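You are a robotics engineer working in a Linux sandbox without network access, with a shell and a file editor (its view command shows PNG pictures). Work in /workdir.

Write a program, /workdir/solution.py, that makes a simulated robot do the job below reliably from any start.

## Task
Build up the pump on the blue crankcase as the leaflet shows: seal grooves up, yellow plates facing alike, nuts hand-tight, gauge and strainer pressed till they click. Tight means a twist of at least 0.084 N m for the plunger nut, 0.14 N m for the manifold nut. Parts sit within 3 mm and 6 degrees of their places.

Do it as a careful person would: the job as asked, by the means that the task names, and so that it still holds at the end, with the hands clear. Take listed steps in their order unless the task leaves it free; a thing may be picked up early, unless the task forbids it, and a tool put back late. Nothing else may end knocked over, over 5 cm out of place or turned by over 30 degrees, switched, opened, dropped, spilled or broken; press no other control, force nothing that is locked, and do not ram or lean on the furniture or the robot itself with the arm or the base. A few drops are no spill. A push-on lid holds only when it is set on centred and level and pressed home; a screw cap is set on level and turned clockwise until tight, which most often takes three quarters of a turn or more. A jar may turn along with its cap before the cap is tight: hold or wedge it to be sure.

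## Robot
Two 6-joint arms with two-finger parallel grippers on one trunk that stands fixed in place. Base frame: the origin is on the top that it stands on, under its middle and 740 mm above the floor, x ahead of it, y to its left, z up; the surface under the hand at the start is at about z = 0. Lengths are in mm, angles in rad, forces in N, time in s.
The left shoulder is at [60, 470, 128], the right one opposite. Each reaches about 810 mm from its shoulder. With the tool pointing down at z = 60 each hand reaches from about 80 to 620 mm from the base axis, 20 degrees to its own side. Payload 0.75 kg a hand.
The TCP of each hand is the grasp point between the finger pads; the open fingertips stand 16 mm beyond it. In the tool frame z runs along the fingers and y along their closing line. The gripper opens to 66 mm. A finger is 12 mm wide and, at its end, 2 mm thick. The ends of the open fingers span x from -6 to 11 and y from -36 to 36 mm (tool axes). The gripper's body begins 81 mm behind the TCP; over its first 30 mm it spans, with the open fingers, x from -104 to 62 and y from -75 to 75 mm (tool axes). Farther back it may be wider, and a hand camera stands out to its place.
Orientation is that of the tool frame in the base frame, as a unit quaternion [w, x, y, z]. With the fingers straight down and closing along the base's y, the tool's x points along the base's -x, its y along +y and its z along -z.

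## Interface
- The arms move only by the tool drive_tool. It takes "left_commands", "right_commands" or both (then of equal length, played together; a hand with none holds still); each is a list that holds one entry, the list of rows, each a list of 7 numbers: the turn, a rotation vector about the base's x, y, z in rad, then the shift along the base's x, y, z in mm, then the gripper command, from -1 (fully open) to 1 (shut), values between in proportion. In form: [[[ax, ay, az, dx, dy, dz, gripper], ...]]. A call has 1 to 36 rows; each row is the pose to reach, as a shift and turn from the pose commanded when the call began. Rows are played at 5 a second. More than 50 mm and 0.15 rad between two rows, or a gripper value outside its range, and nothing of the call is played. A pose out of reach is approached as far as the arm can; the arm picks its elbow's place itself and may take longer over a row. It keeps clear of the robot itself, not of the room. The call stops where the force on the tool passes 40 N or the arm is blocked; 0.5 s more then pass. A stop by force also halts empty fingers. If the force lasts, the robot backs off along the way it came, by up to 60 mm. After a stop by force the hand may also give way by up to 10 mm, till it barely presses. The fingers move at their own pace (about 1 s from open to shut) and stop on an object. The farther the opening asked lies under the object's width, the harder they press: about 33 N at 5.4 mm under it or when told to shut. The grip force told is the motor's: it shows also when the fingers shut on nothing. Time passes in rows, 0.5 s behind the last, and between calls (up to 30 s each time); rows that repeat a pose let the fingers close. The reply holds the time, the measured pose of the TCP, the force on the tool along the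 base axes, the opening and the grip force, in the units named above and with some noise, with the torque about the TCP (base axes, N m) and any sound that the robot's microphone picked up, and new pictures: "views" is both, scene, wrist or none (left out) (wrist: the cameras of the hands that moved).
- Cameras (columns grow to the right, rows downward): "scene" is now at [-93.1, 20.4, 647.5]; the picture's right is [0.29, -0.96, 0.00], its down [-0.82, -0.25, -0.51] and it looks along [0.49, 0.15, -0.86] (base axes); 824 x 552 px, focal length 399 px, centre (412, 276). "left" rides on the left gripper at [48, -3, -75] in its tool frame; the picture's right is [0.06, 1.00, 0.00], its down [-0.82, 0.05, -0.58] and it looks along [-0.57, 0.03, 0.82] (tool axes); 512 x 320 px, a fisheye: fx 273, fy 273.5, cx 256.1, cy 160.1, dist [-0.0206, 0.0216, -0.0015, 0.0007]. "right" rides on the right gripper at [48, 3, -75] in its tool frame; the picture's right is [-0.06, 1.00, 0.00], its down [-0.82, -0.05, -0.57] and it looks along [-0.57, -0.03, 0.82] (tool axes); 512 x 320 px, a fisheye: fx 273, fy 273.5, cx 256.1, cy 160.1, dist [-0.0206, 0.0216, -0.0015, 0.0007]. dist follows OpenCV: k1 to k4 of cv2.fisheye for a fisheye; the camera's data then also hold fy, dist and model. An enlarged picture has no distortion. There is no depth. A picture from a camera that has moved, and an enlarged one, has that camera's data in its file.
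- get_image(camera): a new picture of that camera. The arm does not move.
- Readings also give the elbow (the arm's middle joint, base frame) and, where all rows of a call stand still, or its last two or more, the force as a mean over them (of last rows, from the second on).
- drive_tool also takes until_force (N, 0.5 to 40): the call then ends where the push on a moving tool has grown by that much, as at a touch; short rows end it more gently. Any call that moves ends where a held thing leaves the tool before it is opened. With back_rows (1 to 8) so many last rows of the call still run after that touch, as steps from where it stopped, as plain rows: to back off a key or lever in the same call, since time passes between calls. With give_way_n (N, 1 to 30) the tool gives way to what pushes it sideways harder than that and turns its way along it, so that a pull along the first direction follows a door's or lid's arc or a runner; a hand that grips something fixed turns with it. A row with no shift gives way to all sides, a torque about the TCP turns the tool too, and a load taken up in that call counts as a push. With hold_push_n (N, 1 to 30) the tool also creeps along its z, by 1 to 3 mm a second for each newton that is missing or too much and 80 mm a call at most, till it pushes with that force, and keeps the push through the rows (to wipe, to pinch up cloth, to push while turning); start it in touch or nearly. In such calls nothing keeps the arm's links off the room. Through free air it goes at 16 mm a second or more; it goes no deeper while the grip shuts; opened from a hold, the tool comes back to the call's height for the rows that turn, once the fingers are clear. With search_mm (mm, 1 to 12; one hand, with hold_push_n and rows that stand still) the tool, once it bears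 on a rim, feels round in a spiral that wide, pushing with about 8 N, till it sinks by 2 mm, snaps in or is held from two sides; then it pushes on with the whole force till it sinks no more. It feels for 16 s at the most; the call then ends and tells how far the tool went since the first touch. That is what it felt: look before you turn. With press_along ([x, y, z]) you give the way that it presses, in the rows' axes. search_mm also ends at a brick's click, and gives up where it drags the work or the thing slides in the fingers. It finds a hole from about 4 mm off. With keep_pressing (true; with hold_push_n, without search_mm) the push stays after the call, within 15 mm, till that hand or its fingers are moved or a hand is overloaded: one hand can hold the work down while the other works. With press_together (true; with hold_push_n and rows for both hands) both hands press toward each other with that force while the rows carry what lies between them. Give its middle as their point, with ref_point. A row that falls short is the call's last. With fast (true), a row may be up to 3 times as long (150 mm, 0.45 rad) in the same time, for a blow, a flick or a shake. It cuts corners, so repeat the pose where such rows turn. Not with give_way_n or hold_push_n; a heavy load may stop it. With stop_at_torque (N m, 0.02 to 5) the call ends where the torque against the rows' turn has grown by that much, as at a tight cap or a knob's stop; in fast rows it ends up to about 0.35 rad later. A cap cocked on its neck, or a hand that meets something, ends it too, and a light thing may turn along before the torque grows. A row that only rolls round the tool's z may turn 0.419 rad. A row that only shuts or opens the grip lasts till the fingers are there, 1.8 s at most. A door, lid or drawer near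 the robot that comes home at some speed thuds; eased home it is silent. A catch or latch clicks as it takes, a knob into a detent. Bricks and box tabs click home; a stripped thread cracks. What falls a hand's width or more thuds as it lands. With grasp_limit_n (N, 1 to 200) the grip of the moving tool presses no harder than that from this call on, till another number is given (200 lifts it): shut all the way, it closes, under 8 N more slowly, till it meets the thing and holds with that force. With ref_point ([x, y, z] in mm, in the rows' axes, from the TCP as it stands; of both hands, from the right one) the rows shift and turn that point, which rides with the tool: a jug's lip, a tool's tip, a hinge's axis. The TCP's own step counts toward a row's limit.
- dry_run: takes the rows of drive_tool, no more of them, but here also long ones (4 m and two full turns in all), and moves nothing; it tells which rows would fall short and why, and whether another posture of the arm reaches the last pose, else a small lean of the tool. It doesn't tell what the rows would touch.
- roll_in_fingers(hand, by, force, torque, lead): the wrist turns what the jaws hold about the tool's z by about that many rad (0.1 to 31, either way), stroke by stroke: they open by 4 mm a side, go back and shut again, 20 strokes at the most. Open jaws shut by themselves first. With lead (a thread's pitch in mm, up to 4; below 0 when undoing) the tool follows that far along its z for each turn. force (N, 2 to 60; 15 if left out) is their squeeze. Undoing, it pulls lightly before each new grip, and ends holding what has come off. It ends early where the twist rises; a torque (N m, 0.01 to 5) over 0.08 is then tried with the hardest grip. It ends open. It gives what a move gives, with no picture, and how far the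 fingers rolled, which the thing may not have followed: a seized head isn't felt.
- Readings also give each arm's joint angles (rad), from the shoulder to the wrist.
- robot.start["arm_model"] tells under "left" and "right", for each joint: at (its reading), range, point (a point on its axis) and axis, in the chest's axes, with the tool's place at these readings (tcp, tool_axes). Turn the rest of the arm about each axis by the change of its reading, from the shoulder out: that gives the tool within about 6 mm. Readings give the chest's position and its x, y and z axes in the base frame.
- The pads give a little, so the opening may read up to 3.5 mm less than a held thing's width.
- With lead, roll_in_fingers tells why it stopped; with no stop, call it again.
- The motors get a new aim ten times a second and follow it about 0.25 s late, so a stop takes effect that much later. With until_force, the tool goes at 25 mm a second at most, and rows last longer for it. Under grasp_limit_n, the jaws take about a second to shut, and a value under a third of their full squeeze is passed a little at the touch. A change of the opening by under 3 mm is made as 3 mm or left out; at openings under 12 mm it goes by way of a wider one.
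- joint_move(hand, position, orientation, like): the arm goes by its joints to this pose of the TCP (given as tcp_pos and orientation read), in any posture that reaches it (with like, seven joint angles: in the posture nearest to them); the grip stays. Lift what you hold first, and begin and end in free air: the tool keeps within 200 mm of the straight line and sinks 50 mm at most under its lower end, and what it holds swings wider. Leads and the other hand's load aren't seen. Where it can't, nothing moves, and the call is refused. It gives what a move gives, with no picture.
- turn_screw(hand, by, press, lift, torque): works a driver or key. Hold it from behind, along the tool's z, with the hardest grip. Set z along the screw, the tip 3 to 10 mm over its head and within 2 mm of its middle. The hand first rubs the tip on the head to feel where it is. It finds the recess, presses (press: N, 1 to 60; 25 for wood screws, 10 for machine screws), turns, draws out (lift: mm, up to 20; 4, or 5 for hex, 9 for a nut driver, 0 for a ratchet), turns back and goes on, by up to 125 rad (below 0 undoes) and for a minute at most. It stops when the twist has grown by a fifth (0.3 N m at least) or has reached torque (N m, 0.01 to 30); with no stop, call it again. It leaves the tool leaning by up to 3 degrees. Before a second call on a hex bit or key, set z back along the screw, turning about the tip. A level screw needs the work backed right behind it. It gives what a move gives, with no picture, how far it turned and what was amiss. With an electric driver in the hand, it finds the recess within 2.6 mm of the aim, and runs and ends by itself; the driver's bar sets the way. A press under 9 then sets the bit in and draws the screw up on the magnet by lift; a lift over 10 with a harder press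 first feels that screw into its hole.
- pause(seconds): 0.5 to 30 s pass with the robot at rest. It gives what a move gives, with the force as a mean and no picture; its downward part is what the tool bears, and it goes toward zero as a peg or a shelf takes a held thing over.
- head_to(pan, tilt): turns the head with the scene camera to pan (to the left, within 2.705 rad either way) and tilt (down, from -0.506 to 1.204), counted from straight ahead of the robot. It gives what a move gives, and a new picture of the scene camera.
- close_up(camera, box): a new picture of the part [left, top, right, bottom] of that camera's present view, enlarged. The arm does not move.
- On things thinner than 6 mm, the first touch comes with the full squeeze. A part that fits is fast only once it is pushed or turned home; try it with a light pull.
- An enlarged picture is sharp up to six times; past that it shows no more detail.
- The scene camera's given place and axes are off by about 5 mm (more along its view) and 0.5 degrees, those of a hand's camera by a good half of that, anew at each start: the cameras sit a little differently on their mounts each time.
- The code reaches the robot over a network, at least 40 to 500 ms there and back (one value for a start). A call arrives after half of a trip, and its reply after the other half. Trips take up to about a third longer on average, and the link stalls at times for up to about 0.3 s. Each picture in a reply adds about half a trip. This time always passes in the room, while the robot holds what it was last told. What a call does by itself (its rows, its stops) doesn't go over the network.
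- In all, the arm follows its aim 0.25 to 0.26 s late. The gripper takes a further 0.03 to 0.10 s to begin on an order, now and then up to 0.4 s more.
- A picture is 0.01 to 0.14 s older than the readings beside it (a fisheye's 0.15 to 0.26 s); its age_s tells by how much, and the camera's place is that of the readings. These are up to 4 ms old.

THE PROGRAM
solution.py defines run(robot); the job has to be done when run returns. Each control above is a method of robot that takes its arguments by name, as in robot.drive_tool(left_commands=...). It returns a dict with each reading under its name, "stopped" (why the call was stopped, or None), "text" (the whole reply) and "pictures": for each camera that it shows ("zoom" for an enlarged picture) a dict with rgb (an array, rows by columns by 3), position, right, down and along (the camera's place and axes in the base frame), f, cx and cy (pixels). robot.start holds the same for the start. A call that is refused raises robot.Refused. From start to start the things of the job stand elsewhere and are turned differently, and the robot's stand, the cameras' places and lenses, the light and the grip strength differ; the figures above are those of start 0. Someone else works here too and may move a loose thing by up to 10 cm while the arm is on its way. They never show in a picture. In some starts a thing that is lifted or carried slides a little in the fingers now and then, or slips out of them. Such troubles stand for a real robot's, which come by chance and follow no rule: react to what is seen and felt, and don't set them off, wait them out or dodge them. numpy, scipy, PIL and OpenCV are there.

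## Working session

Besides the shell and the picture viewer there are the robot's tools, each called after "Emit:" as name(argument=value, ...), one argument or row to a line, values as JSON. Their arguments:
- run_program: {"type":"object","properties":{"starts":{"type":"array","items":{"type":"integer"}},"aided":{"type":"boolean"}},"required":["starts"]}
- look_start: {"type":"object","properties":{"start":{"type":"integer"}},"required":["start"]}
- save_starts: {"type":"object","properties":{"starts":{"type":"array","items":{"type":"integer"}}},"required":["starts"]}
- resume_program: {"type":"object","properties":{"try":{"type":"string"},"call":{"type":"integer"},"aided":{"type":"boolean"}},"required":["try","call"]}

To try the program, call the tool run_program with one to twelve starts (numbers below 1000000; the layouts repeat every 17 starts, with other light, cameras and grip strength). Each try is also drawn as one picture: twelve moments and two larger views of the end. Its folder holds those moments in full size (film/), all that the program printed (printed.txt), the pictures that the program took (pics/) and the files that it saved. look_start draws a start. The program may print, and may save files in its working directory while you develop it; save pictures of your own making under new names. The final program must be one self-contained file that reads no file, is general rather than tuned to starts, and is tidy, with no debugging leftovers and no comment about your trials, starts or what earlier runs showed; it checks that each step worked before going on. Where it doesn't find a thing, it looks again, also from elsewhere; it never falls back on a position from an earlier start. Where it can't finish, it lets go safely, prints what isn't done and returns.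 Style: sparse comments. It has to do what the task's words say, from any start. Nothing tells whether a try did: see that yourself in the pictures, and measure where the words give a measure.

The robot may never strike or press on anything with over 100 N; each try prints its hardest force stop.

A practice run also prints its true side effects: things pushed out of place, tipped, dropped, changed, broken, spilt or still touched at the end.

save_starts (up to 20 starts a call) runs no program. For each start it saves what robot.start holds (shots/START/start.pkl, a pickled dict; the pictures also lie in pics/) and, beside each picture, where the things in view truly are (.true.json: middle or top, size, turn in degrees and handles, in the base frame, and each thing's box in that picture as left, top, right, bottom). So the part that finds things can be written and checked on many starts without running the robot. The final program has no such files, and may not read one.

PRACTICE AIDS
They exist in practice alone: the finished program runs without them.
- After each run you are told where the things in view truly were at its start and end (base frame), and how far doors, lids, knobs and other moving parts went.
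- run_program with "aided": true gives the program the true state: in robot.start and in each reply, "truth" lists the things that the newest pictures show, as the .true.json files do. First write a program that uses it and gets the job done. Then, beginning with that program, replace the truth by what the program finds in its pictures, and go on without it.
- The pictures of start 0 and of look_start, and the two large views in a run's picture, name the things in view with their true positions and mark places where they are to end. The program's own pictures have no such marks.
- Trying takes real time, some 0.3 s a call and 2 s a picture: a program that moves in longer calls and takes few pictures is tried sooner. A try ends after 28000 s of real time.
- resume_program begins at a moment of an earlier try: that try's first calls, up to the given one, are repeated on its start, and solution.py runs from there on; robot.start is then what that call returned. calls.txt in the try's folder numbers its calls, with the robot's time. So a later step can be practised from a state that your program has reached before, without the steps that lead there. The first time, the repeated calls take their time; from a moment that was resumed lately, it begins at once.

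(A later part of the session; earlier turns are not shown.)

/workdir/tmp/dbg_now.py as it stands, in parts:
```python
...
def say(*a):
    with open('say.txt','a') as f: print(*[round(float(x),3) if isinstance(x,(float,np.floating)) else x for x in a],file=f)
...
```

Emit:
run_program(
  starts=[9,10,11,12,13,14,15,16,0,4,7,8],
)

```text
start 9: the program ran to its end; ended at 2463 s after 1479 calls; force stops 9, the hardest at 42 N; side effects: none; picture: runs/032_start9/film.png
truly, at the start (base frame, mm): oil seal middle [412.0, 8.0, 4.0], turned -31.0 degrees; ceramic plunger middle [138.0, -41.0, 15.0], turned 97.0 degrees; seal housing middle [397.0, -98.0, 6.0], turned -57.0 degrees; water seal middle [395.0, -314.0, 5.0], turned -9.0 degrees; oil seal middle [364.0, 270.0, 4.0], turned 160.0 degrees; ceramic plunger middle [278.0, 206.0, 15.0], turned 86.0 degrees; seal housing middle [395.0, -161.0, 6.0], turned 129.0 degrees; water seal middle [3.0, -294.0, 5.0], turned 174.0 degrees; oil seal middle [88.0, 18.0, 4.0], turned 170.0 degrees; ceramic plunger middle [157.0, 168.0, 15.0], turned 122.0 degrees; seal housing middle [215.0, -226.0, 6.0], turned 175.0 degrees; water seal middle [419.0, -250.0, 5.0], turned 82.0 degrees; pump manifold middle [21.0, -182.0, 26.0], turned 52.0 degrees; plunger nut middle [179.0, -81.0, 6.0], turned 30.0 degrees; plunger nut middle [447.0, -52.0, 6.0], turned 23.0 degrees; plunger nut middle [331.0, 221.0, 6.0], turned 123.0 degrees
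truly, at the end (base frame, mm): oil seal middle [275.0, -50.0, 77.0], turned -31.0 degrees; ceramic plunger middle [275.0, -92.0, 98.0], turned 147.0 degrees; seal housing middle [275.0, -91.0, 88.0], turned 36.0 degrees; water seal middle [275.0, -92.0, 99.0], turned 45.0 degrees; oil seal middle [275.0, -8.0, 77.0], turned 102.0 degrees; ceramic plunger middle [275.0, -50.0, 98.0], turned -6.0 degrees; seal housing middle [275.0, -49.0, 88.0], turned -137.0 degrees; oil seal middle [275.0, -92.0, 77.0], turned -105.0 degrees; ceramic plunger middle [275.0, -9.0, 98.0], turned 136.0 degrees; seal housing middle [275.0, -9.0, 88.0], turned -92.0 degrees; pump manifold middle [275.0, -50.0, 130.0], turned -90.0 degrees; plunger nut middle [275.0, -92.0, 119.0], turned 9.0 degrees; plunger nut middle [275.0, -50.0, 119.0], turned 18.0 degrees; plunger nut middle [275.0, -8.0, 119.0], turned 65.0 degrees; manifold nut middle [502.0, -374.0, 10.0], turned 136.0 degrees; manifold nut middle [69.0, -34.0, 10.0], turned -103.0 degrees
Not done (the pump manifold does not go home): pump manifold, manifold nut, manifold nut, strainer, gauge
 thing left the tool; the commanded pose is now the measured one 1702.5 [wall 997 cpu 94]
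TROUBLE there is no clear way for the arm 1915.1 [wall 1166 cpu 112]
TROUBLE there is no clear way for the arm 1919.8 [wall 1169 cpu 114]
TROUBLE the pump manifold does not go home 2025.1 [wall 1250 cpu 118]
TROUBLE the pump manifold does not go home 2077.6 [wall 1289 cpu 120]
TROUBLE the pump manifold does not go home 2133.9 [wall 1331 cpu 123]
TROUBLE the pump manifold does not go home 2184.0 [wall 1366 cpu 125]
TROUBLE the pump manifold does not go home 2238.6 [wall 1401 cpu 127]
TROUBLE the pump manifold does not go home 2294.6 [wall 1438 cpu 130]
TROUBLE the pump manifold does not go home 2342.0 [wall 1474 cpu 133]
TROUBLE the pump manifold does not go home 2394.4 [wall 1513 cpu 136]
TROUBLE the pump manifold does not go home 2446.9 [wall 1552 cpu 139]
END calls 1479 [wall 1559 cpu 141] MB 143

start 10: the program ran to its end; ended at 4622 s after 1916 calls; force stops 0; side effects: none; picture: runs/032_start10/film.png
truly, at the start (base frame, mm): oil seal middle [135.0, 40.0, 4.0], turned 114.0 degrees; ceramic plunger middle [357.0, 205.0, 15.0], turned -63.0 degrees; seal housing middle [60.0, -89.0, 6.0], turned 105.0 degrees; water seal middle [454.0, -148.0, 5.0], turned 3.0 degrees; oil seal middle [408.0, -70.0, 4.0], turned 25.0 degrees; ceramic plunger middle [410.0, 6.0, 15.0], turned 60.0 degrees; seal housing middle [475.0, -32.0, 6.0], turned -9.0 degrees; water seal middle [256.0, -425.0, 5.0], turned -17.0 degrees; oil seal middle [294.0, 220.0, 4.0], turned -148.0 degrees; ceramic plunger middle [523.0, 119.0, 15.0], turned 82.0 degrees; seal housing middle [158.0, -213.0, 6.0], turned 68.0 degrees; water seal middle [163.0, -111.0, 5.0], turned 35.0 degrees; pump manifold middle [239.0, -295.0, 26.0], turned -102.0 degrees;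 plunger nut middle [362.0, 23.0, 6.0], turned 144.0 degrees; plunger nut middle [366.0, -101.0, 6.0], turned 156.0 degrees; plunger nut middle [291.0, 152.0, 6.0], turned -74.0 degrees
truly, at the end (base frame, mm): ceramic plunger middle [275.0, -50.0, 98.0], turned -141.0 degrees; seal housing middle [275.0, -50.0, 88.0], turned -134.0 degrees; water seal middle [275.0, -91.0, 99.0], turned -77.0 degrees; oil seal middle [275.0, -50.0, 77.0], turned -171.0 degrees; ceramic plunger middle [275.0, -92.0, 98.0], turned 89.0 degrees; seal housing middle [275.0, -7.0, 88.0], turned 36.0 degrees; water seal middle [256.0, -425.0, 5.0], turned -17.0 degrees; oil seal middle [275.0, -8.0, 77.0], turned 127.0 degrees; ceramic plunger middle [275.0, -8.0, 98.0], turned 35.0 degrees; seal housing middle [275.0, -91.0, 88.0], turned 162.0 degrees; water seal middle [275.0, -50.0, 99.0], turned -60.0 degrees; pump manifold middle [239.0, -295.0, 26.0], turned -102.0 degrees; plunger nut middle [275.0, -50.0, 119.0], turned -104.0 degrees; plunger nut middle [275.0, -92.0, 119.0], turned -51.0 degrees; plunger nut middle [275.0, -8.0, 119.0], turned -111.0 degrees; manifold nut middle [347.0, -261.0, 10.0], turned 9.0 degrees
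Not done (no water seal was found): water seal, pump manifold, manifold nut, manifold nut, strainer, gauge
TROUBLE no water seal was found 2158.8 [wall 1280 cpu 121]
TROUBLE no water seal was found 2363.6 [wall 1375 cpu 135]
TROUBLE no water seal was found 2568.8 [wall 1468 cpu 150]
TROUBLE no water seal was found 2775.5 [wall 1568 cpu 166]
TROUBLE no water seal was found 2981.5 [wall 1659 cpu 182]
TROUBLE no water seal was found 3187.8 [wall 1751 cpu 198]
TROUBLE no water seal was found 3393.0 [wall 1843 cpu 213]
TROUBLE no water seal was found 3598.3 [wall 1932 cpu 228]
TROUBLE no water seal was found 3798.6 [wall 2010 cpu 238]
TROUBLE no water seal was found 4001.3 [wall 2090 cpu 251]
TROUBLE no water seal was found 4206.8 [wall 2174 cpu 266]
TROUBLE no water seal was found 4414.5 [wall 2266 cpu 283]
TROUBLE no water seal was found 4622.1 [wall 2355 cpu 300]
END calls 1916 [wall 2355 cpu 300] MB 161

start 11: the program ran to its end; ended at 2537 s after 1279 calls; force stops 0; side effects: none; picture: runs/032_start11/film.png
truly, at the start (base frame, mm): oil seal middle [166.0, 364.0, 4.0], turned 22.0 degrees; ceramic plunger middle [301.0, 286.0, 15.0], turned 15.0 degrees; seal housing middle [240.0, 293.0, 6.0], turned 134.0 degrees; water seal middle [383.0, 25.0, 5.0], turned 97.0 degrees; oil seal middle [156.0, 207.0, 4.0], turned -36.0 degrees; ceramic plunger middle [303.0, 403.0, 15.0], turned 144.0 degrees; seal housing middle [183.0, 19.0, 6.0], turned -136.0 degrees; water seal middle [226.0, -263.0, 5.0], turned 13.0 degrees; oil seal middle [347.0, 165.0, 4.0], turned -68.0 degrees; ceramic plunger middle [420.0, 121.0, 15.0], turned 32.0 degrees; seal housing middle [438.0, -42.0, 6.0], turned -98.0 degrees; water seal middle [73.0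, -150.0, 5.0], turned 152.0 degrees; pump manifold middle [274.0, -86.0, 26.0], turned -72.0 degrees; plunger nut middle [415.0, 227.0, 6.0], turned -173.0 degrees; plunger nut middle [394.0, 175.0, 6.0], turned 116.0 degrees; plunger nut middle [95.0, 294.0, 6.0], turned -109.0 degrees
truly, at the end (base frame, mm): oil seal middle [275.0, 108.0, 77.0], turned -19.0 degrees; ceramic plunger middle [275.0, 150.0, 98.0], turned -165.0 degrees; seal housing middle [275.0, 107.0, 88.0], turned -28.0 degrees; water seal middle [275.0, 108.0, 99.0], turned 71.0 degrees; oil seal middle [275.0, 150.0, 77.0], turned -9.0 degrees; ceramic plunger middle [275.0, 192.0, 98.0], turned -140.0 degrees; seal housing middle [275.0, 150.0, 88.0], turned 135.0 degrees; water seal middle [275.0, 192.0, 99.0], turned 77.0 degrees; oil seal middle [275.0, 192.0, 77.0], turned -163.0 degrees; seal housing middle [275.0, 192.0, 88.0], turned -133.0 degrees; water seal middle [275.0, 150.0, 99.0], turned 151.0 degrees; pump manifold middle [275.0, 150.0, 108.0], turned -90.0 degrees; plunger nut middle [275.0, 150.0, 119.0], turned -45.0 degrees; plunger nut middle [275.0, 192.0, 119.0], turned -50.0 degrees; manifold nut middle [275.0, 74.0, 144.0], turned 161.0 degrees; manifold nut middle [275.0, 226.0, 144.0], turned -127.0 degrees
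TROUBLE the water seal is not where it was 1681.7 [wall 1057 cpu 106]
TROUBLE the left arm was stopped in row 3 (left hand): the held thing left the tool; the commanded pose is now the measured one 1716.8 [wall 1077 cpu 110]
END calls 1279 [wall 1680 cpu 151] MB 160

start 12: the program ran to its end; ended at 2975 s after 1428 calls; force stops 0; side effects: none; picture: runs/032_start12/film.png
truly, at the start (base frame, mm): oil seal middle [52.0, 63.0, 4.0], turned 179.0 degrees; ceramic plunger middle [340.0, 306.0, 15.0], turned -173.0 degrees; seal housing middle [265.0, -130.0, 6.0], turned 19.0 degrees; water seal middle [357.0, 72.0, 5.0], turned 5.0 degrees; oil seal middle [66.0, 251.0, 4.0], turned -139.0 degrees; ceramic plunger middle [146.0, 139.0, 15.0], turned 44.0 degrees; seal housing middle [96.0, 49.0, 6.0], turned 172.0 degrees; water seal middle [152.0, -29.0, 5.0], turned 81.0 degrees; oil seal middle [383.0, 395.0, 4.0], turned 37.0 degrees; ceramic plunger middle [443.0, 59.0, 15.0], turned -77.0 degrees; seal housing middle [386.0, 4.0, 6.0], turned -107.0 degrees; water seal middle [440.0, -12.0, 5.0], turned -179.0 degrees; pump manifold middle [379.0, -208.0, 26.0], turned 68.0 degrees; plunger nut middle [359.0, 198.0, 6.0], turned 92.0 degrees; plunger nut middle [415.0, 134.0, 6.0], turned -144.0 degrees; plunger nut middle [494.0, 107.0, 6.0], turned -168.0 degrees
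truly, at the end (base frame, mm): oil seal middle [275.0, 50.0, 77.0], turned -128.0 degrees; ceramic plunger middle [275.0, 50.0, 98.0], turned -177.0 degrees; seal housing middle [275.0, 50.0, 88.0], turned 93.0 degrees; water seal middle [275.0, 51.0, 99.0], turned 46.0 degrees; oil seal middle [275.0, 92.0, 77.0], turned 148.0 degrees; ceramic plunger middle [275.0, 92.0, 98.0], turned -91.0 degrees; seal housing middle [275.0, 92.0, 88.0], turned 77.0 degrees; water seal middle [275.0, 8.0, 99.0], turned -15.0 degrees; oil seal middle [275.0, 8.0, 77.0], turned -115.0 degrees; seal housing middle [275.0, 8.0, 88.0], turned -168.0 degrees; pump manifold middle [275.0, 49.0, 108.0], turned -90.0 degrees; plunger nut middle [275.0, 8.0, 119.0], turned 61.0 degrees; plunger nut middle [275.0, 50.0, 119.0], turned -171.0 degrees; plunger nut middle [275.0, 92.0, 119.0], turned 8.0 degrees; manifold nut middle [275.0, 126.0, 144.0], turned -17.0 degrees; manifold nut middle [275.0, -26.0, 144.0], turned -143.0 degrees
END calls 1428 [wall 1966 cpu 161] MB 168

start 13: the program ran to its end; ended at 2789 s after 1437 calls; force stops 0; side effects: none; picture: runs/032_start13/film.png
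truly, at the start (base frame, mm): oil seal middle [403.0, 109.0, 4.0], turned -145.0 degrees; ceramic plunger middle [71.0, 62.0, 15.0], turned -64.0 degrees; seal housing middle [430.0, -119.0, 6.0], turned 95.0 degrees; water seal middle [95.0, -38.0, 5.0], turned -93.0 degrees; oil seal middle [133.0, 15.0, 4.0], turned -66.0 degrees; ceramic plunger middle [469.0, 271.0, 15.0], turned 143.0 degrees; seal housing middle [309.0, -136.0, 6.0], turned 100.0 degrees; water seal middle [365.0, -84.0, 5.0], turned -48.0 degrees; oil seal middle [470.0, 318.0, 4.0], turned 85.0 degrees; ceramic plunger middle [203.0, 317.0, 15.0], turned 119.0 degrees; seal housing middle [61.0, -89.0, 6.0], turned -81.0 degrees; water seal middle [416.0, -57.0, 5.0], turned -122.0 degrees; pump manifold middle [420.0, -245.0, 26.0], turned -24.0 degrees; plunger nut middle [369.0, -9.0, 6.0], turned -88.0 degrees; plunger nut middle [464.0, 88.0, 6.0], turned -150.0 degrees; plunger nut middle [344.0, 204.0, 6.0], turned -49.0 degrees
truly, at the end (base frame, mm): oil seal middle [275.0, 8.0, 77.0], turned 87.0 degrees; seal housing middle [275.0, 50.0, 88.0], turned -172.0 degrees; oil seal middle [275.0, 92.0, 77.0], turned -166.0 degrees; ceramic plunger middle [275.0, 92.0, 98.0], turned 1.0 degrees; seal housing middle [275.0, 8.0, 88.0], turned -173.0 degrees; water seal middle [275.0, 8.0, 99.0], turned 40.0 degrees; oil seal middle [275.0, 50.0, 77.0], turned 137.0 degrees; ceramic plunger middle [275.0, 8.0, 98.0], turned 161.0 degrees; water seal middle [275.0, 49.0, 99.0], turned -60.0 degrees; pump manifold middle [275.0, 50.0, 108.0], turned -90.0 degrees; plunger nut middle [275.0, 92.0, 119.0], turned -50.0 degrees; plunger nut middle [275.0, 50.0, 119.0], turned -171.0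 degrees; plunger nut middle [275.0, 8.0, 119.0], turned -136.0 degrees; manifold nut middle [275.0, -26.0, 144.0], turned -11.0 degrees; manifold nut middle [275.0, 126.0, 144.0], turned 165.0 degrees; inlet strainer middle [275.0, 71.0, 139.0], turned 165.0 degrees
TROUBLE the plunger nut is not where it was 871.6 [wall 560 cpu 60]
TROUBLE the plunger nut is not where it was 897.8 [wall 576 cpu 65]
TROUBLE there is no room to grip the plunger nut 1172.4 [wall 725 cpu 78]
TROUBLE there is no clear way for the arm 1655.8 [wall 976 cpu 103]
TROUBLE the manifold nut is not in the hand 2107.9 [wall 1303 cpu 134]
END calls 1437 [wall 1810 cpu 166] MB 165

start 14: the program ran to its end; ended at 4863 s after 1888 calls; force stops 2, the hardest at 43 N; side effects: none; picture: runs/032_start14/film.png
truly, at the start (base frame, mm): oil seal middle [273.0, 218.0, 4.0], turned 16.0 degrees; ceramic plunger middle [349.0, 57.0, 15.0], turned 139.0 degrees; seal housing middle [348.0, -208.0, 6.0], turned -135.0 degrees; water seal middle [276.0, -263.0, 5.0], turned 120.0 degrees; oil seal middle [220.0, 294.0, 4.0], turned -128.0 degrees; ceramic plunger middle [273.0, 276.0, 15.0], turned -119.0 degrees; seal housing middle [221.0, -113.0, 6.0], turned 109.0 degrees; water seal middle [141.0, -157.0, 5.0], turned 24.0 degrees; oil seal middle [337.0, 299.0, 4.0], turned -80.0 degrees; ceramic plunger middle [146.0, 233.0, 15.0], turned -10.0 degrees; seal housing middle [404.0, -236.0, 6.0], turned -163.0 degrees; water seal middle [210.0, -329.0, 5.0], turned 53.0 degrees; pump manifold middle [403.0, -64.0, 26.0], turned 98.0 degrees; plunger nut middle [139.0, 116.0, 6.0], turned 141.0 degrees; plunger nut middle [350.0, 177.0, 6.0], turned 5.0 degrees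; plunger nut middle [113.0, 53.0, 6.0], turned -155.0 degrees
truly, at the end (base frame, mm): oil seal middle [275.0, 50.0, 77.0], turned -116.0 degrees; ceramic plunger middle [275.0, 8.0, 98.0], turned -166.0 degrees; seal housing middle [275.0, 8.0, 88.0], turned -36.0 degrees; oil seal middle [275.0, 8.0, 77.0], turned 140.0 degrees; ceramic plunger middle [275.0, 50.0, 98.0], turned -105.0 degrees; seal housing middle [275.0, 50.0, 88.0], turned -180.0 degrees; oil seal middle [275.0, 92.0, 77.0], turned -164.0 degrees; ceramic plunger middle [275.0, 92.0, 98.0], turned -169.0 degrees; seal housing middle [275.0, 92.0, 88.0], turned -86.0 degrees; pump manifold middle [275.0, 50.0, 108.0], turned -90.0 degrees; plunger nut middle [275.0, 50.0, 119.0], turned -172.0 degrees; plunger nut middle [275.0, 8.0, 119.0], turned 2.0 degrees; plunger nut middle [275.0, 92.0, 119.0], turned 172.0 degrees; manifold nut middle [112.0, -330.0, 10.0], turned -49.0 degrees; manifold nut middle [275.0, -26.0, 144.0], turned 49.0 degrees; inlet strainer middle [466.0, 331.0, 11.0], turned -98.0 degrees
Not done (the manifold nut is not where it was): manifold nut, manifold nut, strainer, gauge
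ol passed its limit at 43 N (the readings are from after the stop); the commanded pose is now the measured one 2353.9 [wall 1431 cpu 142]
TROUBLE the manifold nut could not be turned 2816.7 [wall 1814 cpu 162]
TROUBLE the manifold nut is not where it was 2968.4 [wall 1915 cpu 211]
TROUBLE the manifold nut is not where it was 3185.2 [wall 2032 cpu 256]
TROUBLE the manifold nut is not where it was 3400.9 [wall 2154 cpu 311]
TROUBLE the manifold nut is not where it was 3669.2 [wall 2320 cpu 389]
TROUBLE the manifold nut is not where it was 3897.6 [wall 2472 cpu 457]
TROUBLE the manifold nut is not where it was 4179.0 [wall 2653 cpu 537]
TROUBLE the manifold nut is not where it was 4402.6 [wall 2794 cpu 600]
TROUBLE the manifold nut is not where it was 4624.4 [wall 2927 cpu 651]
TROUBLE the manifold nut is not where it was 4849.1 [wall 3061 cpu 704]
END calls 1888 [wall 3066 cpu 704] MB 159

start 15: the program ran to its end; ended at 2916 s after 1400 calls; force stops 0; side effects: none; picture: runs/032_start15/film.png
truly, at the start (base frame, mm): oil seal middle [361.0, -16.0, 4.0], turned 75.0 degrees; ceramic plunger middle [374.0, 408.0, 15.0], turned -68.0 degrees; seal housing middle [46.0, 75.0, 6.0], turned -12.0 degrees; water seal middle [238.0, -135.0, 5.0], turned -69.0 degrees; oil seal middle [162.0, 353.0, 4.0], turned 85.0 degrees; ceramic plunger middle [112.0, 106.0, 15.0], turned -45.0 degrees; seal housing middle [135.0, -8.0, 6.0], turned 2.0 degrees; water seal middle [106.0, -177.0, 5.0], turned -76.0 degrees; oil seal middle [363.0, 216.0, 4.0], turned 26.0 degrees; ceramic plunger middle [103.0, 236.0, 15.0], turned 58.0 degrees; seal housing middle [148.0, -121.0, 6.0], turned -24.0 degrees; water seal middle [347.0, -137.0, 5.0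], turned -148.0 degrees; pump manifold middle [413.0, -246.0, 26.0], turned 94.0 degrees; plunger nut middle [217.0, 258.0, 6.0], turned 101.0 degrees; plunger nut middle [367.0, 259.0, 6.0], turned -41.0 degrees; plunger nut middle [311.0, 219.0, 6.0], turned 88.0 degrees
truly, at the end (base frame, mm): oil seal middle [275.0, 92.0, 77.0], turned 23.0 degrees; ceramic plunger middle [275.0, 8.0, 98.0], turned -40.0 degrees; water seal middle [275.0, 50.0, 99.0], turned 8.0 degrees; oil seal middle [275.0, 8.0, 77.0], turned 24.0 degrees; ceramic plunger middle [275.0, 50.0, 98.0], turned -49.0 degrees; seal housing middle [275.0, 92.0, 88.0], turned -88.0 degrees; water seal middle [275.0, 92.0, 99.0], turned 32.0 degrees; oil seal middle [275.0, 50.0, 77.0], turned -61.0 degrees; ceramic plunger middle [275.0, 92.0, 98.0], turned -32.0 degrees; seal housing middle [275.0, 8.0, 88.0], turned 65.0 degrees; water seal middle [275.0, 8.0, 99.0], turned -69.0 degrees; pump manifold middle [275.0, 49.0, 108.0], turned -90.0 degrees; plunger nut middle [275.0, 50.0, 119.0], turned 116.0 degrees; plunger nut middle [275.0, 8.0, 119.0], turned -74.0 degrees; plunger nut middle [275.0, 92.0, 119.0], turned -5.0 degrees; manifold nut middle [275.0, -26.0, 144.0], turned 108.0 degrees
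TROUBLE the plunger nut is not in the hand 1026.3 [wall 613 cpu 60]
END calls 1400 [wall 1796 cpu 140] MB 161

start 16: the program ran to its end; ended at 2740 s after 1281 calls; force stops 1, the hardest at 44 N; side effects: none; picture: runs/032_start16/film.png
truly, at the start (base frame, mm): oil seal middle [565.0, 323.0, 4.0], turned 2.0 degrees; ceramic plunger middle [255.0, 418.0, 15.0], turned 56.0 degrees; seal housing middle [197.0, 230.0, 6.0], turned 84.0 degrees; water seal middle [470.0, 248.0, 5.0], turned -75.0 degrees; oil seal middle [88.0, 248.0, 4.0], turned -95.0 degrees; ceramic plunger middle [347.0, 332.0, 15.0], turned -60.0 degrees; seal housing middle [150.0, 10.0, 6.0], turned -34.0 degrees; water seal middle [262.0, -49.0, 5.0], turned -3.0 degrees; oil seal middle [133.0, 251.0, 4.0], turned -62.0 degrees; ceramic plunger middle [381.0, 217.0, 15.0], turned 87.0 degrees; seal housing middle [103.0, -90.0, 6.0], turned -93.0 degrees; water seal middle [170.0, 128.0, 5.0], turned -28.0 degrees; pump manifold middle [363.0, 31.0, 26.0], turned 67.0 degrees; plunger nut middle [423.0, 186.0, 6.0], turned 89.0 degrees; plunger nut middle [340.0, 236.0, 6.0], turned 159.0 degrees; plunger nut middle [403.0, 524.0, 6.0], turned 117.0 degrees
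truly, at the end (base frame, mm): oil seal middle [275.0, 192.0, 77.0], turned -23.0 degrees; ceramic plunger middle [275.0, 192.0, 98.0], turned -81.0 degrees; seal housing middle [275.0, 108.0, 88.0], turned -177.0 degrees; water seal middle [275.0, 108.0, 99.0], turned 136.0 degrees; oil seal middle [275.0, 150.0, 77.0], turned 179.0 degrees; ceramic plunger middle [275.0, 108.0, 98.0], turned -152.0 degrees; seal housing middle [275.0, 150.0, 88.0], turned -128.0 degrees; water seal middle [275.0, 150.0, 99.0], turned -8.0 degrees; oil seal middle [275.0, 108.0, 77.0], turned -148.0 degrees; ceramic plunger middle [275.0, 150.0, 98.0], turned -79.0 degrees; seal housing middle [275.0, 192.0, 88.0], turned -102.0 degrees; water seal middle [275.0, 192.0, 99.0], turned -4.0 degrees; pump manifold middle [275.0, 150.0, 108.0], turned -90.0 degrees; plunger nut middle [275.0, 192.0, 119.0], turned -113.0 degrees; plunger nut middle [275.0, 150.0, 119.0], turned -5.0 degrees; manifold nut middle [275.0, 226.0, 144.0], turned 48.0 degrees
END calls 1281 [wall 1855 cpu 158] MB 167

start 0: the program ran to its end; ended at 1893 s after 1059 calls; force stops 1, the hardest at 40 N; side effects: none; picture: runs/032_start0/film.png
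truly, at the start (base frame, mm): oil seal middle [114.0, 195.0, 4.0], turned 106.0 degrees; ceramic plunger middle [358.0, 158.0, 15.0], turned -38.0 degrees; seal housing middle [74.0, 136.0, 6.0], turned 48.0 degrees; water seal middle [320.0, -45.0, 5.0], turned -178.0 degrees; oil seal middle [118.0, 340.0, 4.0], turned 164.0 degrees; ceramic plunger middle [278.0, 363.0, 15.0], turned -100.0 degrees; seal housing middle [430.0, 104.0, 6.0], turned -146.0 degrees; water seal middle [182.0, 28.0, 5.0], turned -80.0 degrees; oil seal middle [363.0, 287.0, 4.0], turned -81.0 degrees; ceramic plunger middle [422.0, 183.0, 15.0], turned 82.0 degrees; seal housing middle [294.0, -183.0, 6.0], turned 66.0 degrees; water seal middle [344.0, -103.0, 5.0], turned -30.0 degrees; pump manifold middle [453.0, -75.0, 26.0], turned 100.0 degrees; plunger nut middle [475.0, 198.0, 6.0], turned 56.0 degrees; plunger nut middle [484.0, 466.0, 6.0], turned 72.0 degrees; plunger nut middle [317.0, 377.0, 6.0], turned -56.0 degrees
truly, at the end (base frame, mm): oil seal middle [275.0, 108.0, 77.0], turned 16.0 degrees; ceramic plunger middle [275.0, 150.0, 98.0], turned -40.0 degrees; seal housing middle [275.0, 150.0, 88.0], turned -53.0 degrees; water seal middle [275.0, 107.0, 99.0], turned 166.0 degrees; oil seal middle [275.0, 150.0, 77.0], turned 135.0 degrees; ceramic plunger middle [275.0, 192.0, 98.0], turned 124.0 degrees; seal housing middle [275.0, 108.0, 88.0], turned 47.0 degrees; water seal middle [275.0, 150.0, 99.0], turned -30.0 degrees; oil seal middle [275.0, 192.0, 77.0], turned -168.0 degrees; ceramic plunger middle [275.0, 108.0, 98.0], turned -11.0 degrees; seal housing middle [276.0, 192.0, 88.0], turned -28.0 degrees; water seal middle [275.0, 191.0,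 99.0], turned -64.0 degrees; pump manifold middle [160.0, -7.0, 26.0], turned -30.0 degrees; plunger nut middle [275.0, 150.0, 119.0], turned -105.0 degrees; plunger nut middle [275.0, 192.0, 119.0], turned 71.0 degrees; plunger nut middle [275.0, 108.0, 119.0], turned -123.0 degrees
Not done (drive_tool was refused: row 9 steps farther than a row can; nothing moved): pump manifold, manifold nut, manifold nut, strainer, gauge
cpu 131]
TROUBLE drive_tool was refused: row 10 steps farther than a row can; nothing moved 1833.8 [wall 1196 cpu 133]
TROUBLE drive_tool was refused: row 4 steps farther than a row can; nothing moved 1842.1 [wall 1206 cpu 136]
TROUBLE the fingers do not get round the pump manifold 1853.0 [wall 1216 cpu 137]
TROUBLE drive_tool was refused: row 8 steps farther than a row can; nothing moved 1859.5 [wall 1222 cpu 139]
TROUBLE drive_tool was refused: row 11 steps farther than a row can; nothing moved 1867.5 [wall 1230 cpu 141]
TROUBLE drive_tool was refused: row 10 steps farther than a row can; nothing moved 1874.7 [wall 1237 cpu 142]
TROUBLE drive_tool was refused: row 10 steps farther than a row can; nothing moved 1882.4 [wall 1244 cpu 144]
TROUBLE drive_tool was refused: row 9 steps farther than a row can; nothing moved 1889.7 [wall 1251 cpu 145]
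END calls 1059 [wall 1252 cpu 146] MB 167

start 4: the program ran to its end; ended at 2658 s after 1432 calls; force stops 0; side effects: none; picture: runs/032_start4/film.png
truly, at the start (base frame, mm): oil seal middle [155.0, 216.0, 4.0], turned -134.0 degrees; ceramic plunger middle [335.0, 262.0, 15.0], turned -20.0 degrees; seal housing middle [160.0, -48.0, 6.0], turned -142.0 degrees; water seal middle [151.0, 127.0, 5.0], turned 16.0 degrees; oil seal middle [510.0, 350.0, 4.0], turned -73.0 degrees; ceramic plunger middle [177.0, 4.0, 15.0], turned 65.0 degrees; seal housing middle [462.0, -20.0, 6.0], turned -129.0 degrees; water seal middle [305.0, -162.0, 5.0], turned 149.0 degrees; oil seal middle [115.0, 73.0, 4.0], turned 92.0 degrees; ceramic plunger middle [359.0, 62.0, 15.0], turned -14.0 degrees; seal housing middle [343.0, -58.0, 6.0], turned -101.0 degrees; water seal middle [255.0, -163.0, 5.0], turned 152.0 degrees; pump manifold middle [370.0, -282.0, 26.0], turned 10.0 degrees; plunger nut middle [262.0, 354.0, 6.0], turned -46.0 degrees; plunger nut middle [108.0, 190.0, 6.0], turned 71.0 degrees; plunger nut middle [272.0, 208.0, 6.0], turned -76.0 degrees
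truly, at the end (base frame, mm): oil seal middle [275.0, 92.0, 77.0], turned -111.0 degrees; ceramic plunger middle [275.0, 8.0, 98.0], turned -125.0 degrees; seal housing middle [275.0, 49.0, 88.0], turned -38.0 degrees; water seal middle [275.0, 92.0, 99.0], turned -135.0 degrees; oil seal middle [275.0, 50.0, 77.0], turned 120.0 degrees; ceramic plunger middle [275.0, 50.0, 98.0], turned -105.0 degrees; water seal middle [275.0, 7.0, 99.0], turned -157.0 degrees; oil seal middle [275.0, 8.0, 77.0], turned 0.0 degrees; ceramic plunger middle [275.0, 92.0, 98.0], turned -165.0 degrees; seal housing middle [275.0, 8.0, 88.0], turned -160.0 degrees; water seal middle [275.0, 50.0, 99.0], turned -128.0 degrees; pump manifold middle [275.0, 49.0, 108.0], turned -90.0 degrees; plunger nut middle [275.0, 92.0, 119.0], turned -8.0 degrees; plunger nut middle [275.0, 50.0, 119.0], turned 50.0 degrees; plunger nut middle [275.0, 8.0, 119.0], turned -58.0 degrees; manifold nut middle [275.0, 126.0, 144.0], turned 39.0 degrees
TROUBLE there is no clear way for the arm 2570.8 [wall 1720 cpu 139]
TROUBLE there is no clear way for the arm 2576.3 [wall 1724 cpu 141]
TROUBLE there is no clear way for the arm 2580.8 [wall 1727 cpu 143]
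TROUBLE there is no clear way for the arm 2585.5 [wall 1731 cpu 145]
END calls 1432 [wall 1778 cpu 150] MB 159

start 7: the program ran to its end; ended at 2417 s after 1099 calls; force stops 1, the hardest at 40 N; side effects: none; picture: runs/032_start7/film.png
truly, at the start (base frame, mm): oil seal middle [394.0, 169.0, 4.0], turned -178.0 degrees; ceramic plunger middle [477.0, 90.0, 15.0], turned -58.0 degrees; seal housing middle [205.0, -92.0, 6.0], turned -51.0 degrees; water seal middle [446.0, -49.0, 5.0], turned -154.0 degrees; oil seal middle [152.0, 194.0, 4.0], turned -29.0 degrees; ceramic plunger middle [156.0, 130.0, 15.0], turned -138.0 degrees; seal housing middle [160.0, 70.0, 6.0], turned -44.0 degrees; water seal middle [434.0, -127.0, 5.0], turned -11.0 degrees; oil seal middle [356.0, 281.0, 4.0], turned 31.0 degrees; ceramic plunger middle [480.0, 230.0, 15.0], turned 51.0 degrees; seal housing middle [149.0, -184.0, 6.0], turned -120.0 degrees; water seal middle [343.0, 73.0, 5.0], turned 99.0 degrees; pump manifold middle [291.0, -159.0, 26.0], turned -105.0 degrees; plunger nut middle [310.0, 277.0, 6.0], turned -152.0 degrees; plunger nut middle [411.0, 433.0, 6.0], turned 21.0 degrees; plunger nut middle [270.0, 284.0, 6.0], turned 1.0 degrees
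truly, at the end (base frame, mm): oil seal middle [275.0, 142.0, 77.0], turned 43.0 degrees; ceramic plunger middle [275.0, 58.0, 98.0], turned -150.0 degrees; seal housing middle [275.0, 58.0, 88.0], turned -47.0 degrees; water seal middle [275.0, 58.0, 99.0], turned -63.0 degrees; oil seal middle [275.0, 58.0, 77.0], turned -142.0 degrees; ceramic plunger middle [275.0, 142.0, 98.0], turned 39.0 degrees; seal housing middle [275.0, 100.0, 88.0], turned 178.0 degrees; water seal middle [275.0, 143.0, 99.0], turned 124.0 degrees; oil seal middle [275.0, 100.0, 77.0], turned -53.0 degrees; ceramic plunger middle [275.0, 100.0, 98.0], turned 5.0 degrees; seal housing middle [275.0, 142.0, 88.0], turned 45.0 degrees; water seal middle [275.0, 100.0, 99.0], turned 165.0 degrees; pump manifold middle [169.0, -3.0, 26.0], turned -90.0 degrees; plunger nut middle [275.0, 58.0, 119.0], turned -124.0 degrees; plunger nut middle [275.0, 142.0, 119.0], turned 130.0 degrees; plunger nut middle [275.0, 100.0, 119.0], turned 13.0 degrees
Not done (drive_tool was refused: row 9 steps farther than a row can; nothing moved): pump manifold, manifold nut, manifold nut, strainer, gauge
ol was refused: row 11 steps farther than a row can; nothing moved 2334.9 [wall 1371 cpu 126]
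TROUBLE drive_tool was refused: row 9 steps farther than a row can; nothing moved 2345.4 [wall 1379 cpu 128]
TROUBLE drive_tool was refused: row 9 steps farther than a row can; nothing moved 2355.2 [wall 1385 cpu 129]
TROUBLE drive_tool was refused: row 6 steps farther than a row can; nothing moved 2365.5 [wall 1392 cpu 131]
TROUBLE drive_tool was refused: row 9 steps farther than a row can; nothing moved 2375.3 [wall 1398 cpu 132]
TROUBLE drive_tool was refused: row 11 steps farther than a row can; nothing moved 2385.6 [wall 1405 cpu 134]
TROUBLE drive_tool was refused: row 9 steps farther than a row can; nothing moved 2397.1 [wall 1413 cpu 136]
TROUBLE drive_tool was refused: row 9 steps farther than a row can; nothing moved 2407.6 [wall 1422 cpu 138]
END calls 1099 [wall 1425 cpu 138] MB 162

start 8: the program ran to its end; ended at 2972 s after 1413 calls; force stops 1, the hardest at 40 N; side effects: none; picture: runs/032_start8/film.png
truly, at the start (base frame, mm): oil seal middle [447.0, 49.0, 4.0], turned 88.0 degrees; ceramic plunger middle [363.0, 224.0, 15.0], turned -130.0 degrees; seal housing middle [64.0, -60.0, 6.0], turned -177.0 degrees; water seal middle [463.0, -21.0, 5.0], turned 13.0 degrees; oil seal middle [403.0, 63.0, 4.0], turned 129.0 degrees; ceramic plunger middle [302.0, 270.0, 15.0], turned -44.0 degrees; seal housing middle [350.0, 143.0, 6.0], turned -97.0 degrees; water seal middle [327.0, -128.0, 5.0], turned 77.0 degrees; oil seal middle [226.0, 339.0, 4.0], turned -98.0 degrees; ceramic plunger middle [73.0, 300.0, 15.0], turned 160.0 degrees; seal housing middle [174.0, 18.0, 6.0], turned -47.0 degrees; water seal middle [364.0, -57.0, 5.0], turned -91.0 degrees; pump manifold middle [441.0, -150.0, 26.0], turned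 -72.0 degrees; plunger nut middle [483.0, 272.0, 6.0], turned 98.0 degrees; plunger nut middle [206.0, 293.0, 6.0], turned 7.0 degrees; plunger nut middle [306.0, 358.0, 6.0], turned -88.0 degrees
truly, at the end (base frame, mm): oil seal middle [275.0, 50.0, 77.0], turned -179.0 degrees; ceramic plunger middle [275.0, 8.0, 98.0], turned -73.0 degrees; seal housing middle [275.0, 50.0, 88.0], turned 105.0 degrees; oil seal middle [275.0, 8.0, 77.0], turned 93.0 degrees; ceramic plunger middle [275.0, 50.0, 98.0], turned -24.0 degrees; seal housing middle [275.0, 92.0, 88.0], turned 163.0 degrees; water seal middle [275.0, 50.0, 99.0], turned 141.0 degrees; oil seal middle [275.0, 92.0, 77.0], turned -178.0 degrees; ceramic plunger middle [275.0, 92.0, 98.0], turned 143.0 degrees; seal housing middle [275.0, 8.0, 88.0], turned 15.0 degrees; water seal middle [275.0, 8.0, 99.0], turned -149.0 degrees; pump manifold middle [275.0, 50.0, 108.0], turned -90.0 degrees; plunger nut middle [275.0, 50.0, 119.0], turned 124.0 degrees; plunger nut middle [275.0, 8.0, 119.0], turned -78.0 degrees; plunger nut middle [275.0, 92.0, 119.0], turned -174.0 degrees; manifold nut middle [275.0, -26.0, 144.0], turned -99.0 degrees
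TROUBLE the ceramic plunger is not where it was 516.1 [wall 375 cpu 48]
END calls 1413 [wall 1921 cpu 146] MB 145
```

```bash
cd /workdir; cp -r dev dev_032
cat > tmp/s.sh <<'EOF'
#!/bin/bash
cut -c1-${W:-190} /workdir/runs/$1/say.txt | grep -v '^ *#' | grep -v "    lower" | grep -v "    settled" | grep -v "      feel" | sed 's/np.float64//g; s/; the commanded pose is now the measured one//; s/(the readings are from after the stop)//'
EOF
chmod +x tmp/s.sh; tmp/s.sh 032_start9 | awk '/PLAN water seal/{p=1} p' | head -110
```

```text
PLAN water seal [ 417.18 -249.52    4.66] -> -42.0 right lean 0 merit 16.2 bold 0 t 1682.0 [wall 983 cpu 92]
  see water seal [ 417.2  -249.08    0.34] moved [0.02 0.44 0.33] 0.908
  see water seal [ 416.39 -249.16    1.25] moved [-0.81 -0.09  0.91] 0.92
  shut 20.0 1.9 [ 0.77 -0.22 -0.42] 1698.0
  STOPPED 920 drive_tool stopped in row 8 (right hand): the held thing left the tool
  TEXT 920 drive_tool ['heard: thud']
TROUBLE the right arm was stopped in row 8 (right hand): the held thing left the tool 1702.5 [wall 997 cpu 94]
SEARCH [ 418.73 -244.21    0.  ] [('water seal', 393.0, -314.0, 1, (0.95)), ('water seal', 1.0, -293.0, 1, (0.86)), ('water seal', 488.0, -272.0, 1, (0.81))] la
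PLAN water seal [ 392.68 -313.67    4.71] -> -42.0 right lean 0 merit 16.2 bold 0 t 1710.8 [wall 1007 cpu 97]
  see water seal [ 392.27 -313.44    1.15] moved [-0.42  0.23  1.09] 0.906
  see water seal [ 392.23 -313.16    1.06] moved [-0.04  0.28 -0.09] 0.952
  shut 18.4 3.1 [-0.55 -0.97 -1.08] 1730.6
  held [ 3.59  0.05 21.22] change [-0.82  0.04 -1.46  0.15  3.72  0.09] 0.677 18.4
  pump [-0.22  0.36  0.34  0.04 -0.   -0.02] 0.99 103.0
  peck (0, 0, 0) 0.651 22.9 1747.3
  home -3.524 23.1 1753.7
  before tamp -0.333 18.2
    press 10 [0.9, 4.1, 20.4] [276.51 -87.93 119.16] 0
  after tamp -0.177 18.2
  seated [ 0.3  -0.04 -0.56] 0.706 76.258
DONE water seal -42.0 high -0.559 t 1772.6 [wall 1057 cpu 101]
PLAN water seal [   1.2  -292.72    4.66] -> 0.0 right lean 0 merit 15.2 bold 0 t 1772.6 [wall 1059 cpu 102]
  see water seal [   2.17 -293.38    0.26] moved [ 0.97 -0.66  0.25] 0.92
  see water seal [   2.17 -294.01    1.36] moved [ 0.   -0.64  1.1 ] 0.944
  shut 19.2 2.8 [-0.27  2.19 -0.38] 1787.7
  held [ 1.23 -0.13 21.43] change [ 1.06 -0.14 -2.63 -0.06  1.4  -0.11] 0.805 19.2
  pump [-0.34 -0.32 -0.17  0.09  0.08  0.  ] 1.0 137.0
  peck (0, 0, 0) -0.417 23.8 1810.9
  home -1.716 23.7 1825.0
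  before tamp 0.124 19.1
    press 10 [3.8, 5.6, 21.4] [275.63 -46.54 119.26] 0
  after tamp 0.251 19.1
  seated [-0.2   0.47  2.08] 0.867 93.668
DONE water seal 0.0 high 2.075 t 1842.5 [wall 1110 cpu 105]
PLAN water seal [ 487.73 -271.69    4.74] -> 42.0 right lean 0.2 merit 14.4 bold 0 t 1842.5 [wall 1111 cpu 106]
  see water seal [ 487.36 -271.04    0.56] moved [-0.37  0.65  0.47] 0.519
  see water seal [ 486.72 -270.85    1.49] moved [-0.65  0.19  0.93] 0.604
  shut 19.2 2.4 [0.55 0.14 0.62] 1860.4
  held [ 3.13 -0.06 20.88] change [ 1.26 -0.05 -2.1  -0.07  1.78  0.06] 0.744 19.2
  pump [-0.37  0.24 -0.27 -0.09  0.14  0.04] 1.0 89.0
  peck (0, 0, 0) 0.208 20.7 1879.3
  home 13.333 23.0 1884.1
  STOPPED 1062 drive_tool stopped in row 2 (right hand): the held thing left the tool
  before tamp -4.292 19.7
    press 10 [-1.7, -3.2, 14.5] [275.01  -4.6  110.27] 0
  after tamp -8.586 18.4
  seated [0.06 0.22 9.04] 0.251 27.109
DONE water seal 42.0 high -8.586 t 1915.1 [wall 1164 cpu 110]
PLAN pump manifold [  19.07 -181.16   26.26] -> 0 right lean 0 merit 17.503 bold 0 t 1915.1 [wall 1164 cpu 111]
  tight route -17.0
TROUBLE there is no clear way for the arm 1915.1 [wall 1166 cpu 112]
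PLAN pump manifold [  19.07 -181.16   26.26] -> 0 right lean 0.2 merit 15.162 bold 0 t 1919.8 [wall 1167 cpu 112]
  tight route -17.0
TROUBLE there is no clear way for the arm 1919.8 [wall 1169 cpu 114]
PLAN pump manifold [  19.07 -181.16   26.26] -> 0 right lean -0.2 merit 14.382 bold 0 t 1924.3 [wall 1171 cpu 114]
  see pump manifold [  19.42 -181.46    0.49] moved [ 0.34 -0.28  0.23] 0.979
  see pump manifold [  19.53 -181.34    0.41] moved [ 0.1   0.11 -0.08] 0.972
  shut 37.9 32.6 [ 0.09  0.17 -0.6 ] 1938.3
  held [-3.23 -0.07 47.52] change [-0.07  0.55 -0.5   0.08 -0.08  0.25] 0.972 37.9
  pump [ 0.3   0.18  0.04 -0.1  -0.17  0.15] 0.954 89.634
  peck (0, 0, 0) -1.825 37.9 1961.9
  home 32.088 37.9 1971.4
    press 10 [2.5, 3.8, 4.5] [273.31 -57.19 160.04] 0
  pressed 31.105 37.9
  seated [0.01 0.34 9.04] 0.164 39.533
  before tamp 30.301 26.0
    press 10 [-1.0, -4.1, 15.6] [271.59 -51.62 179.58] 0
  after tamp 29.546 26.0
  before tamp 28.619 26.0
    press 18 [0.5, 0.5, 30.3] [272.83 -50.78 176.82] 0
  after tamp 26.996 25.9
  before tamp 25.684 25.9
  STOPPED 1138 drive_tool stopped in row 12 (right hand): the force on the tool passed its limit at 42 N 
    press 25 [-0.7, 0.6, 1.0] [273.75 -51.84 174.47] 0
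  after tamp 24.607 25.9
  seated [ 0.67  0.23 14.56] 0.264 58.852
TROUBLE the pump manifold does not go home 2025.1 [wall 1250 cpu 118]
  seated [ 0.07  0.38 24.22] 0.93 230.667
  seated [ 0.27  0.29 12.83] 0.214 49.846
  before tamp 23.282 26.0
    press 10 [2.4, 5.6, 18.2] [273.12 -53.55 173.06] 0
  after tamp 23.344 25.9
  before tamp 23.316 25.8
    press 18 [3.1, 5.2, 33.2] [273.38 -51.69 172.63] 0
  after tamp 23.071 25.9
  before tamp 23.176 25.9
  STOPPED 1180 drive_tool stopped in row 13 (right hand): the force on the tool passed its limit at 42 N 
    press 25 [0.3, 1.1, 1.5] [273.21 -52.09 173.04] 0
  after tamp 23.194 25.9
  seated [ 0.59  0.27 13.87] 0.245 54.368
TROUBLE the pump manifold does not go home 2077.6 [wall 1289 cpu 120]
  seated [-0.03  0.41 23.24] 0.942 233.687
  seated [ 0.22  0.39 12.  ] 0.226 52.173
  before tamp 22.917 26.0
    press 10 [0.9, 1.9, 19.4] [273.07 -51.79 172.71] 0
  after tamp 22.943 25.8
  before tamp 23.186 26.0
    press 18 [-2.3, -3.8, 29.9] [273.82 -51.21 172.84] 0
  after tamp 24.044 25.9
  before tamp 22.816 25.8
  STOPPED 1225 drive_tool stopped in row 13 (right hand): the force on the tool passed its limit at 41 N 
    press 25 [0.7, 0.2, 1.9] [273.79 -50.4  172.85] 0
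  after tamp 22.96 25.8
  seated [ 0.16  0.29 13.83] 0.197 44.53
TROUBLE the pump manifold does not go home 2133.9 [wall 1331 cpu 123]
  seated [ 0.02  0.49 22.83] 0.929 230.5
  seated [ 0.47  0.17 10.98] 0.266 63.368
  before tamp 23.161 25.8
    press 10 [-0.6, -3.5, 18.6] [273.48 -52.5  172.95] 0
  after tamp 23.183 25.9
```

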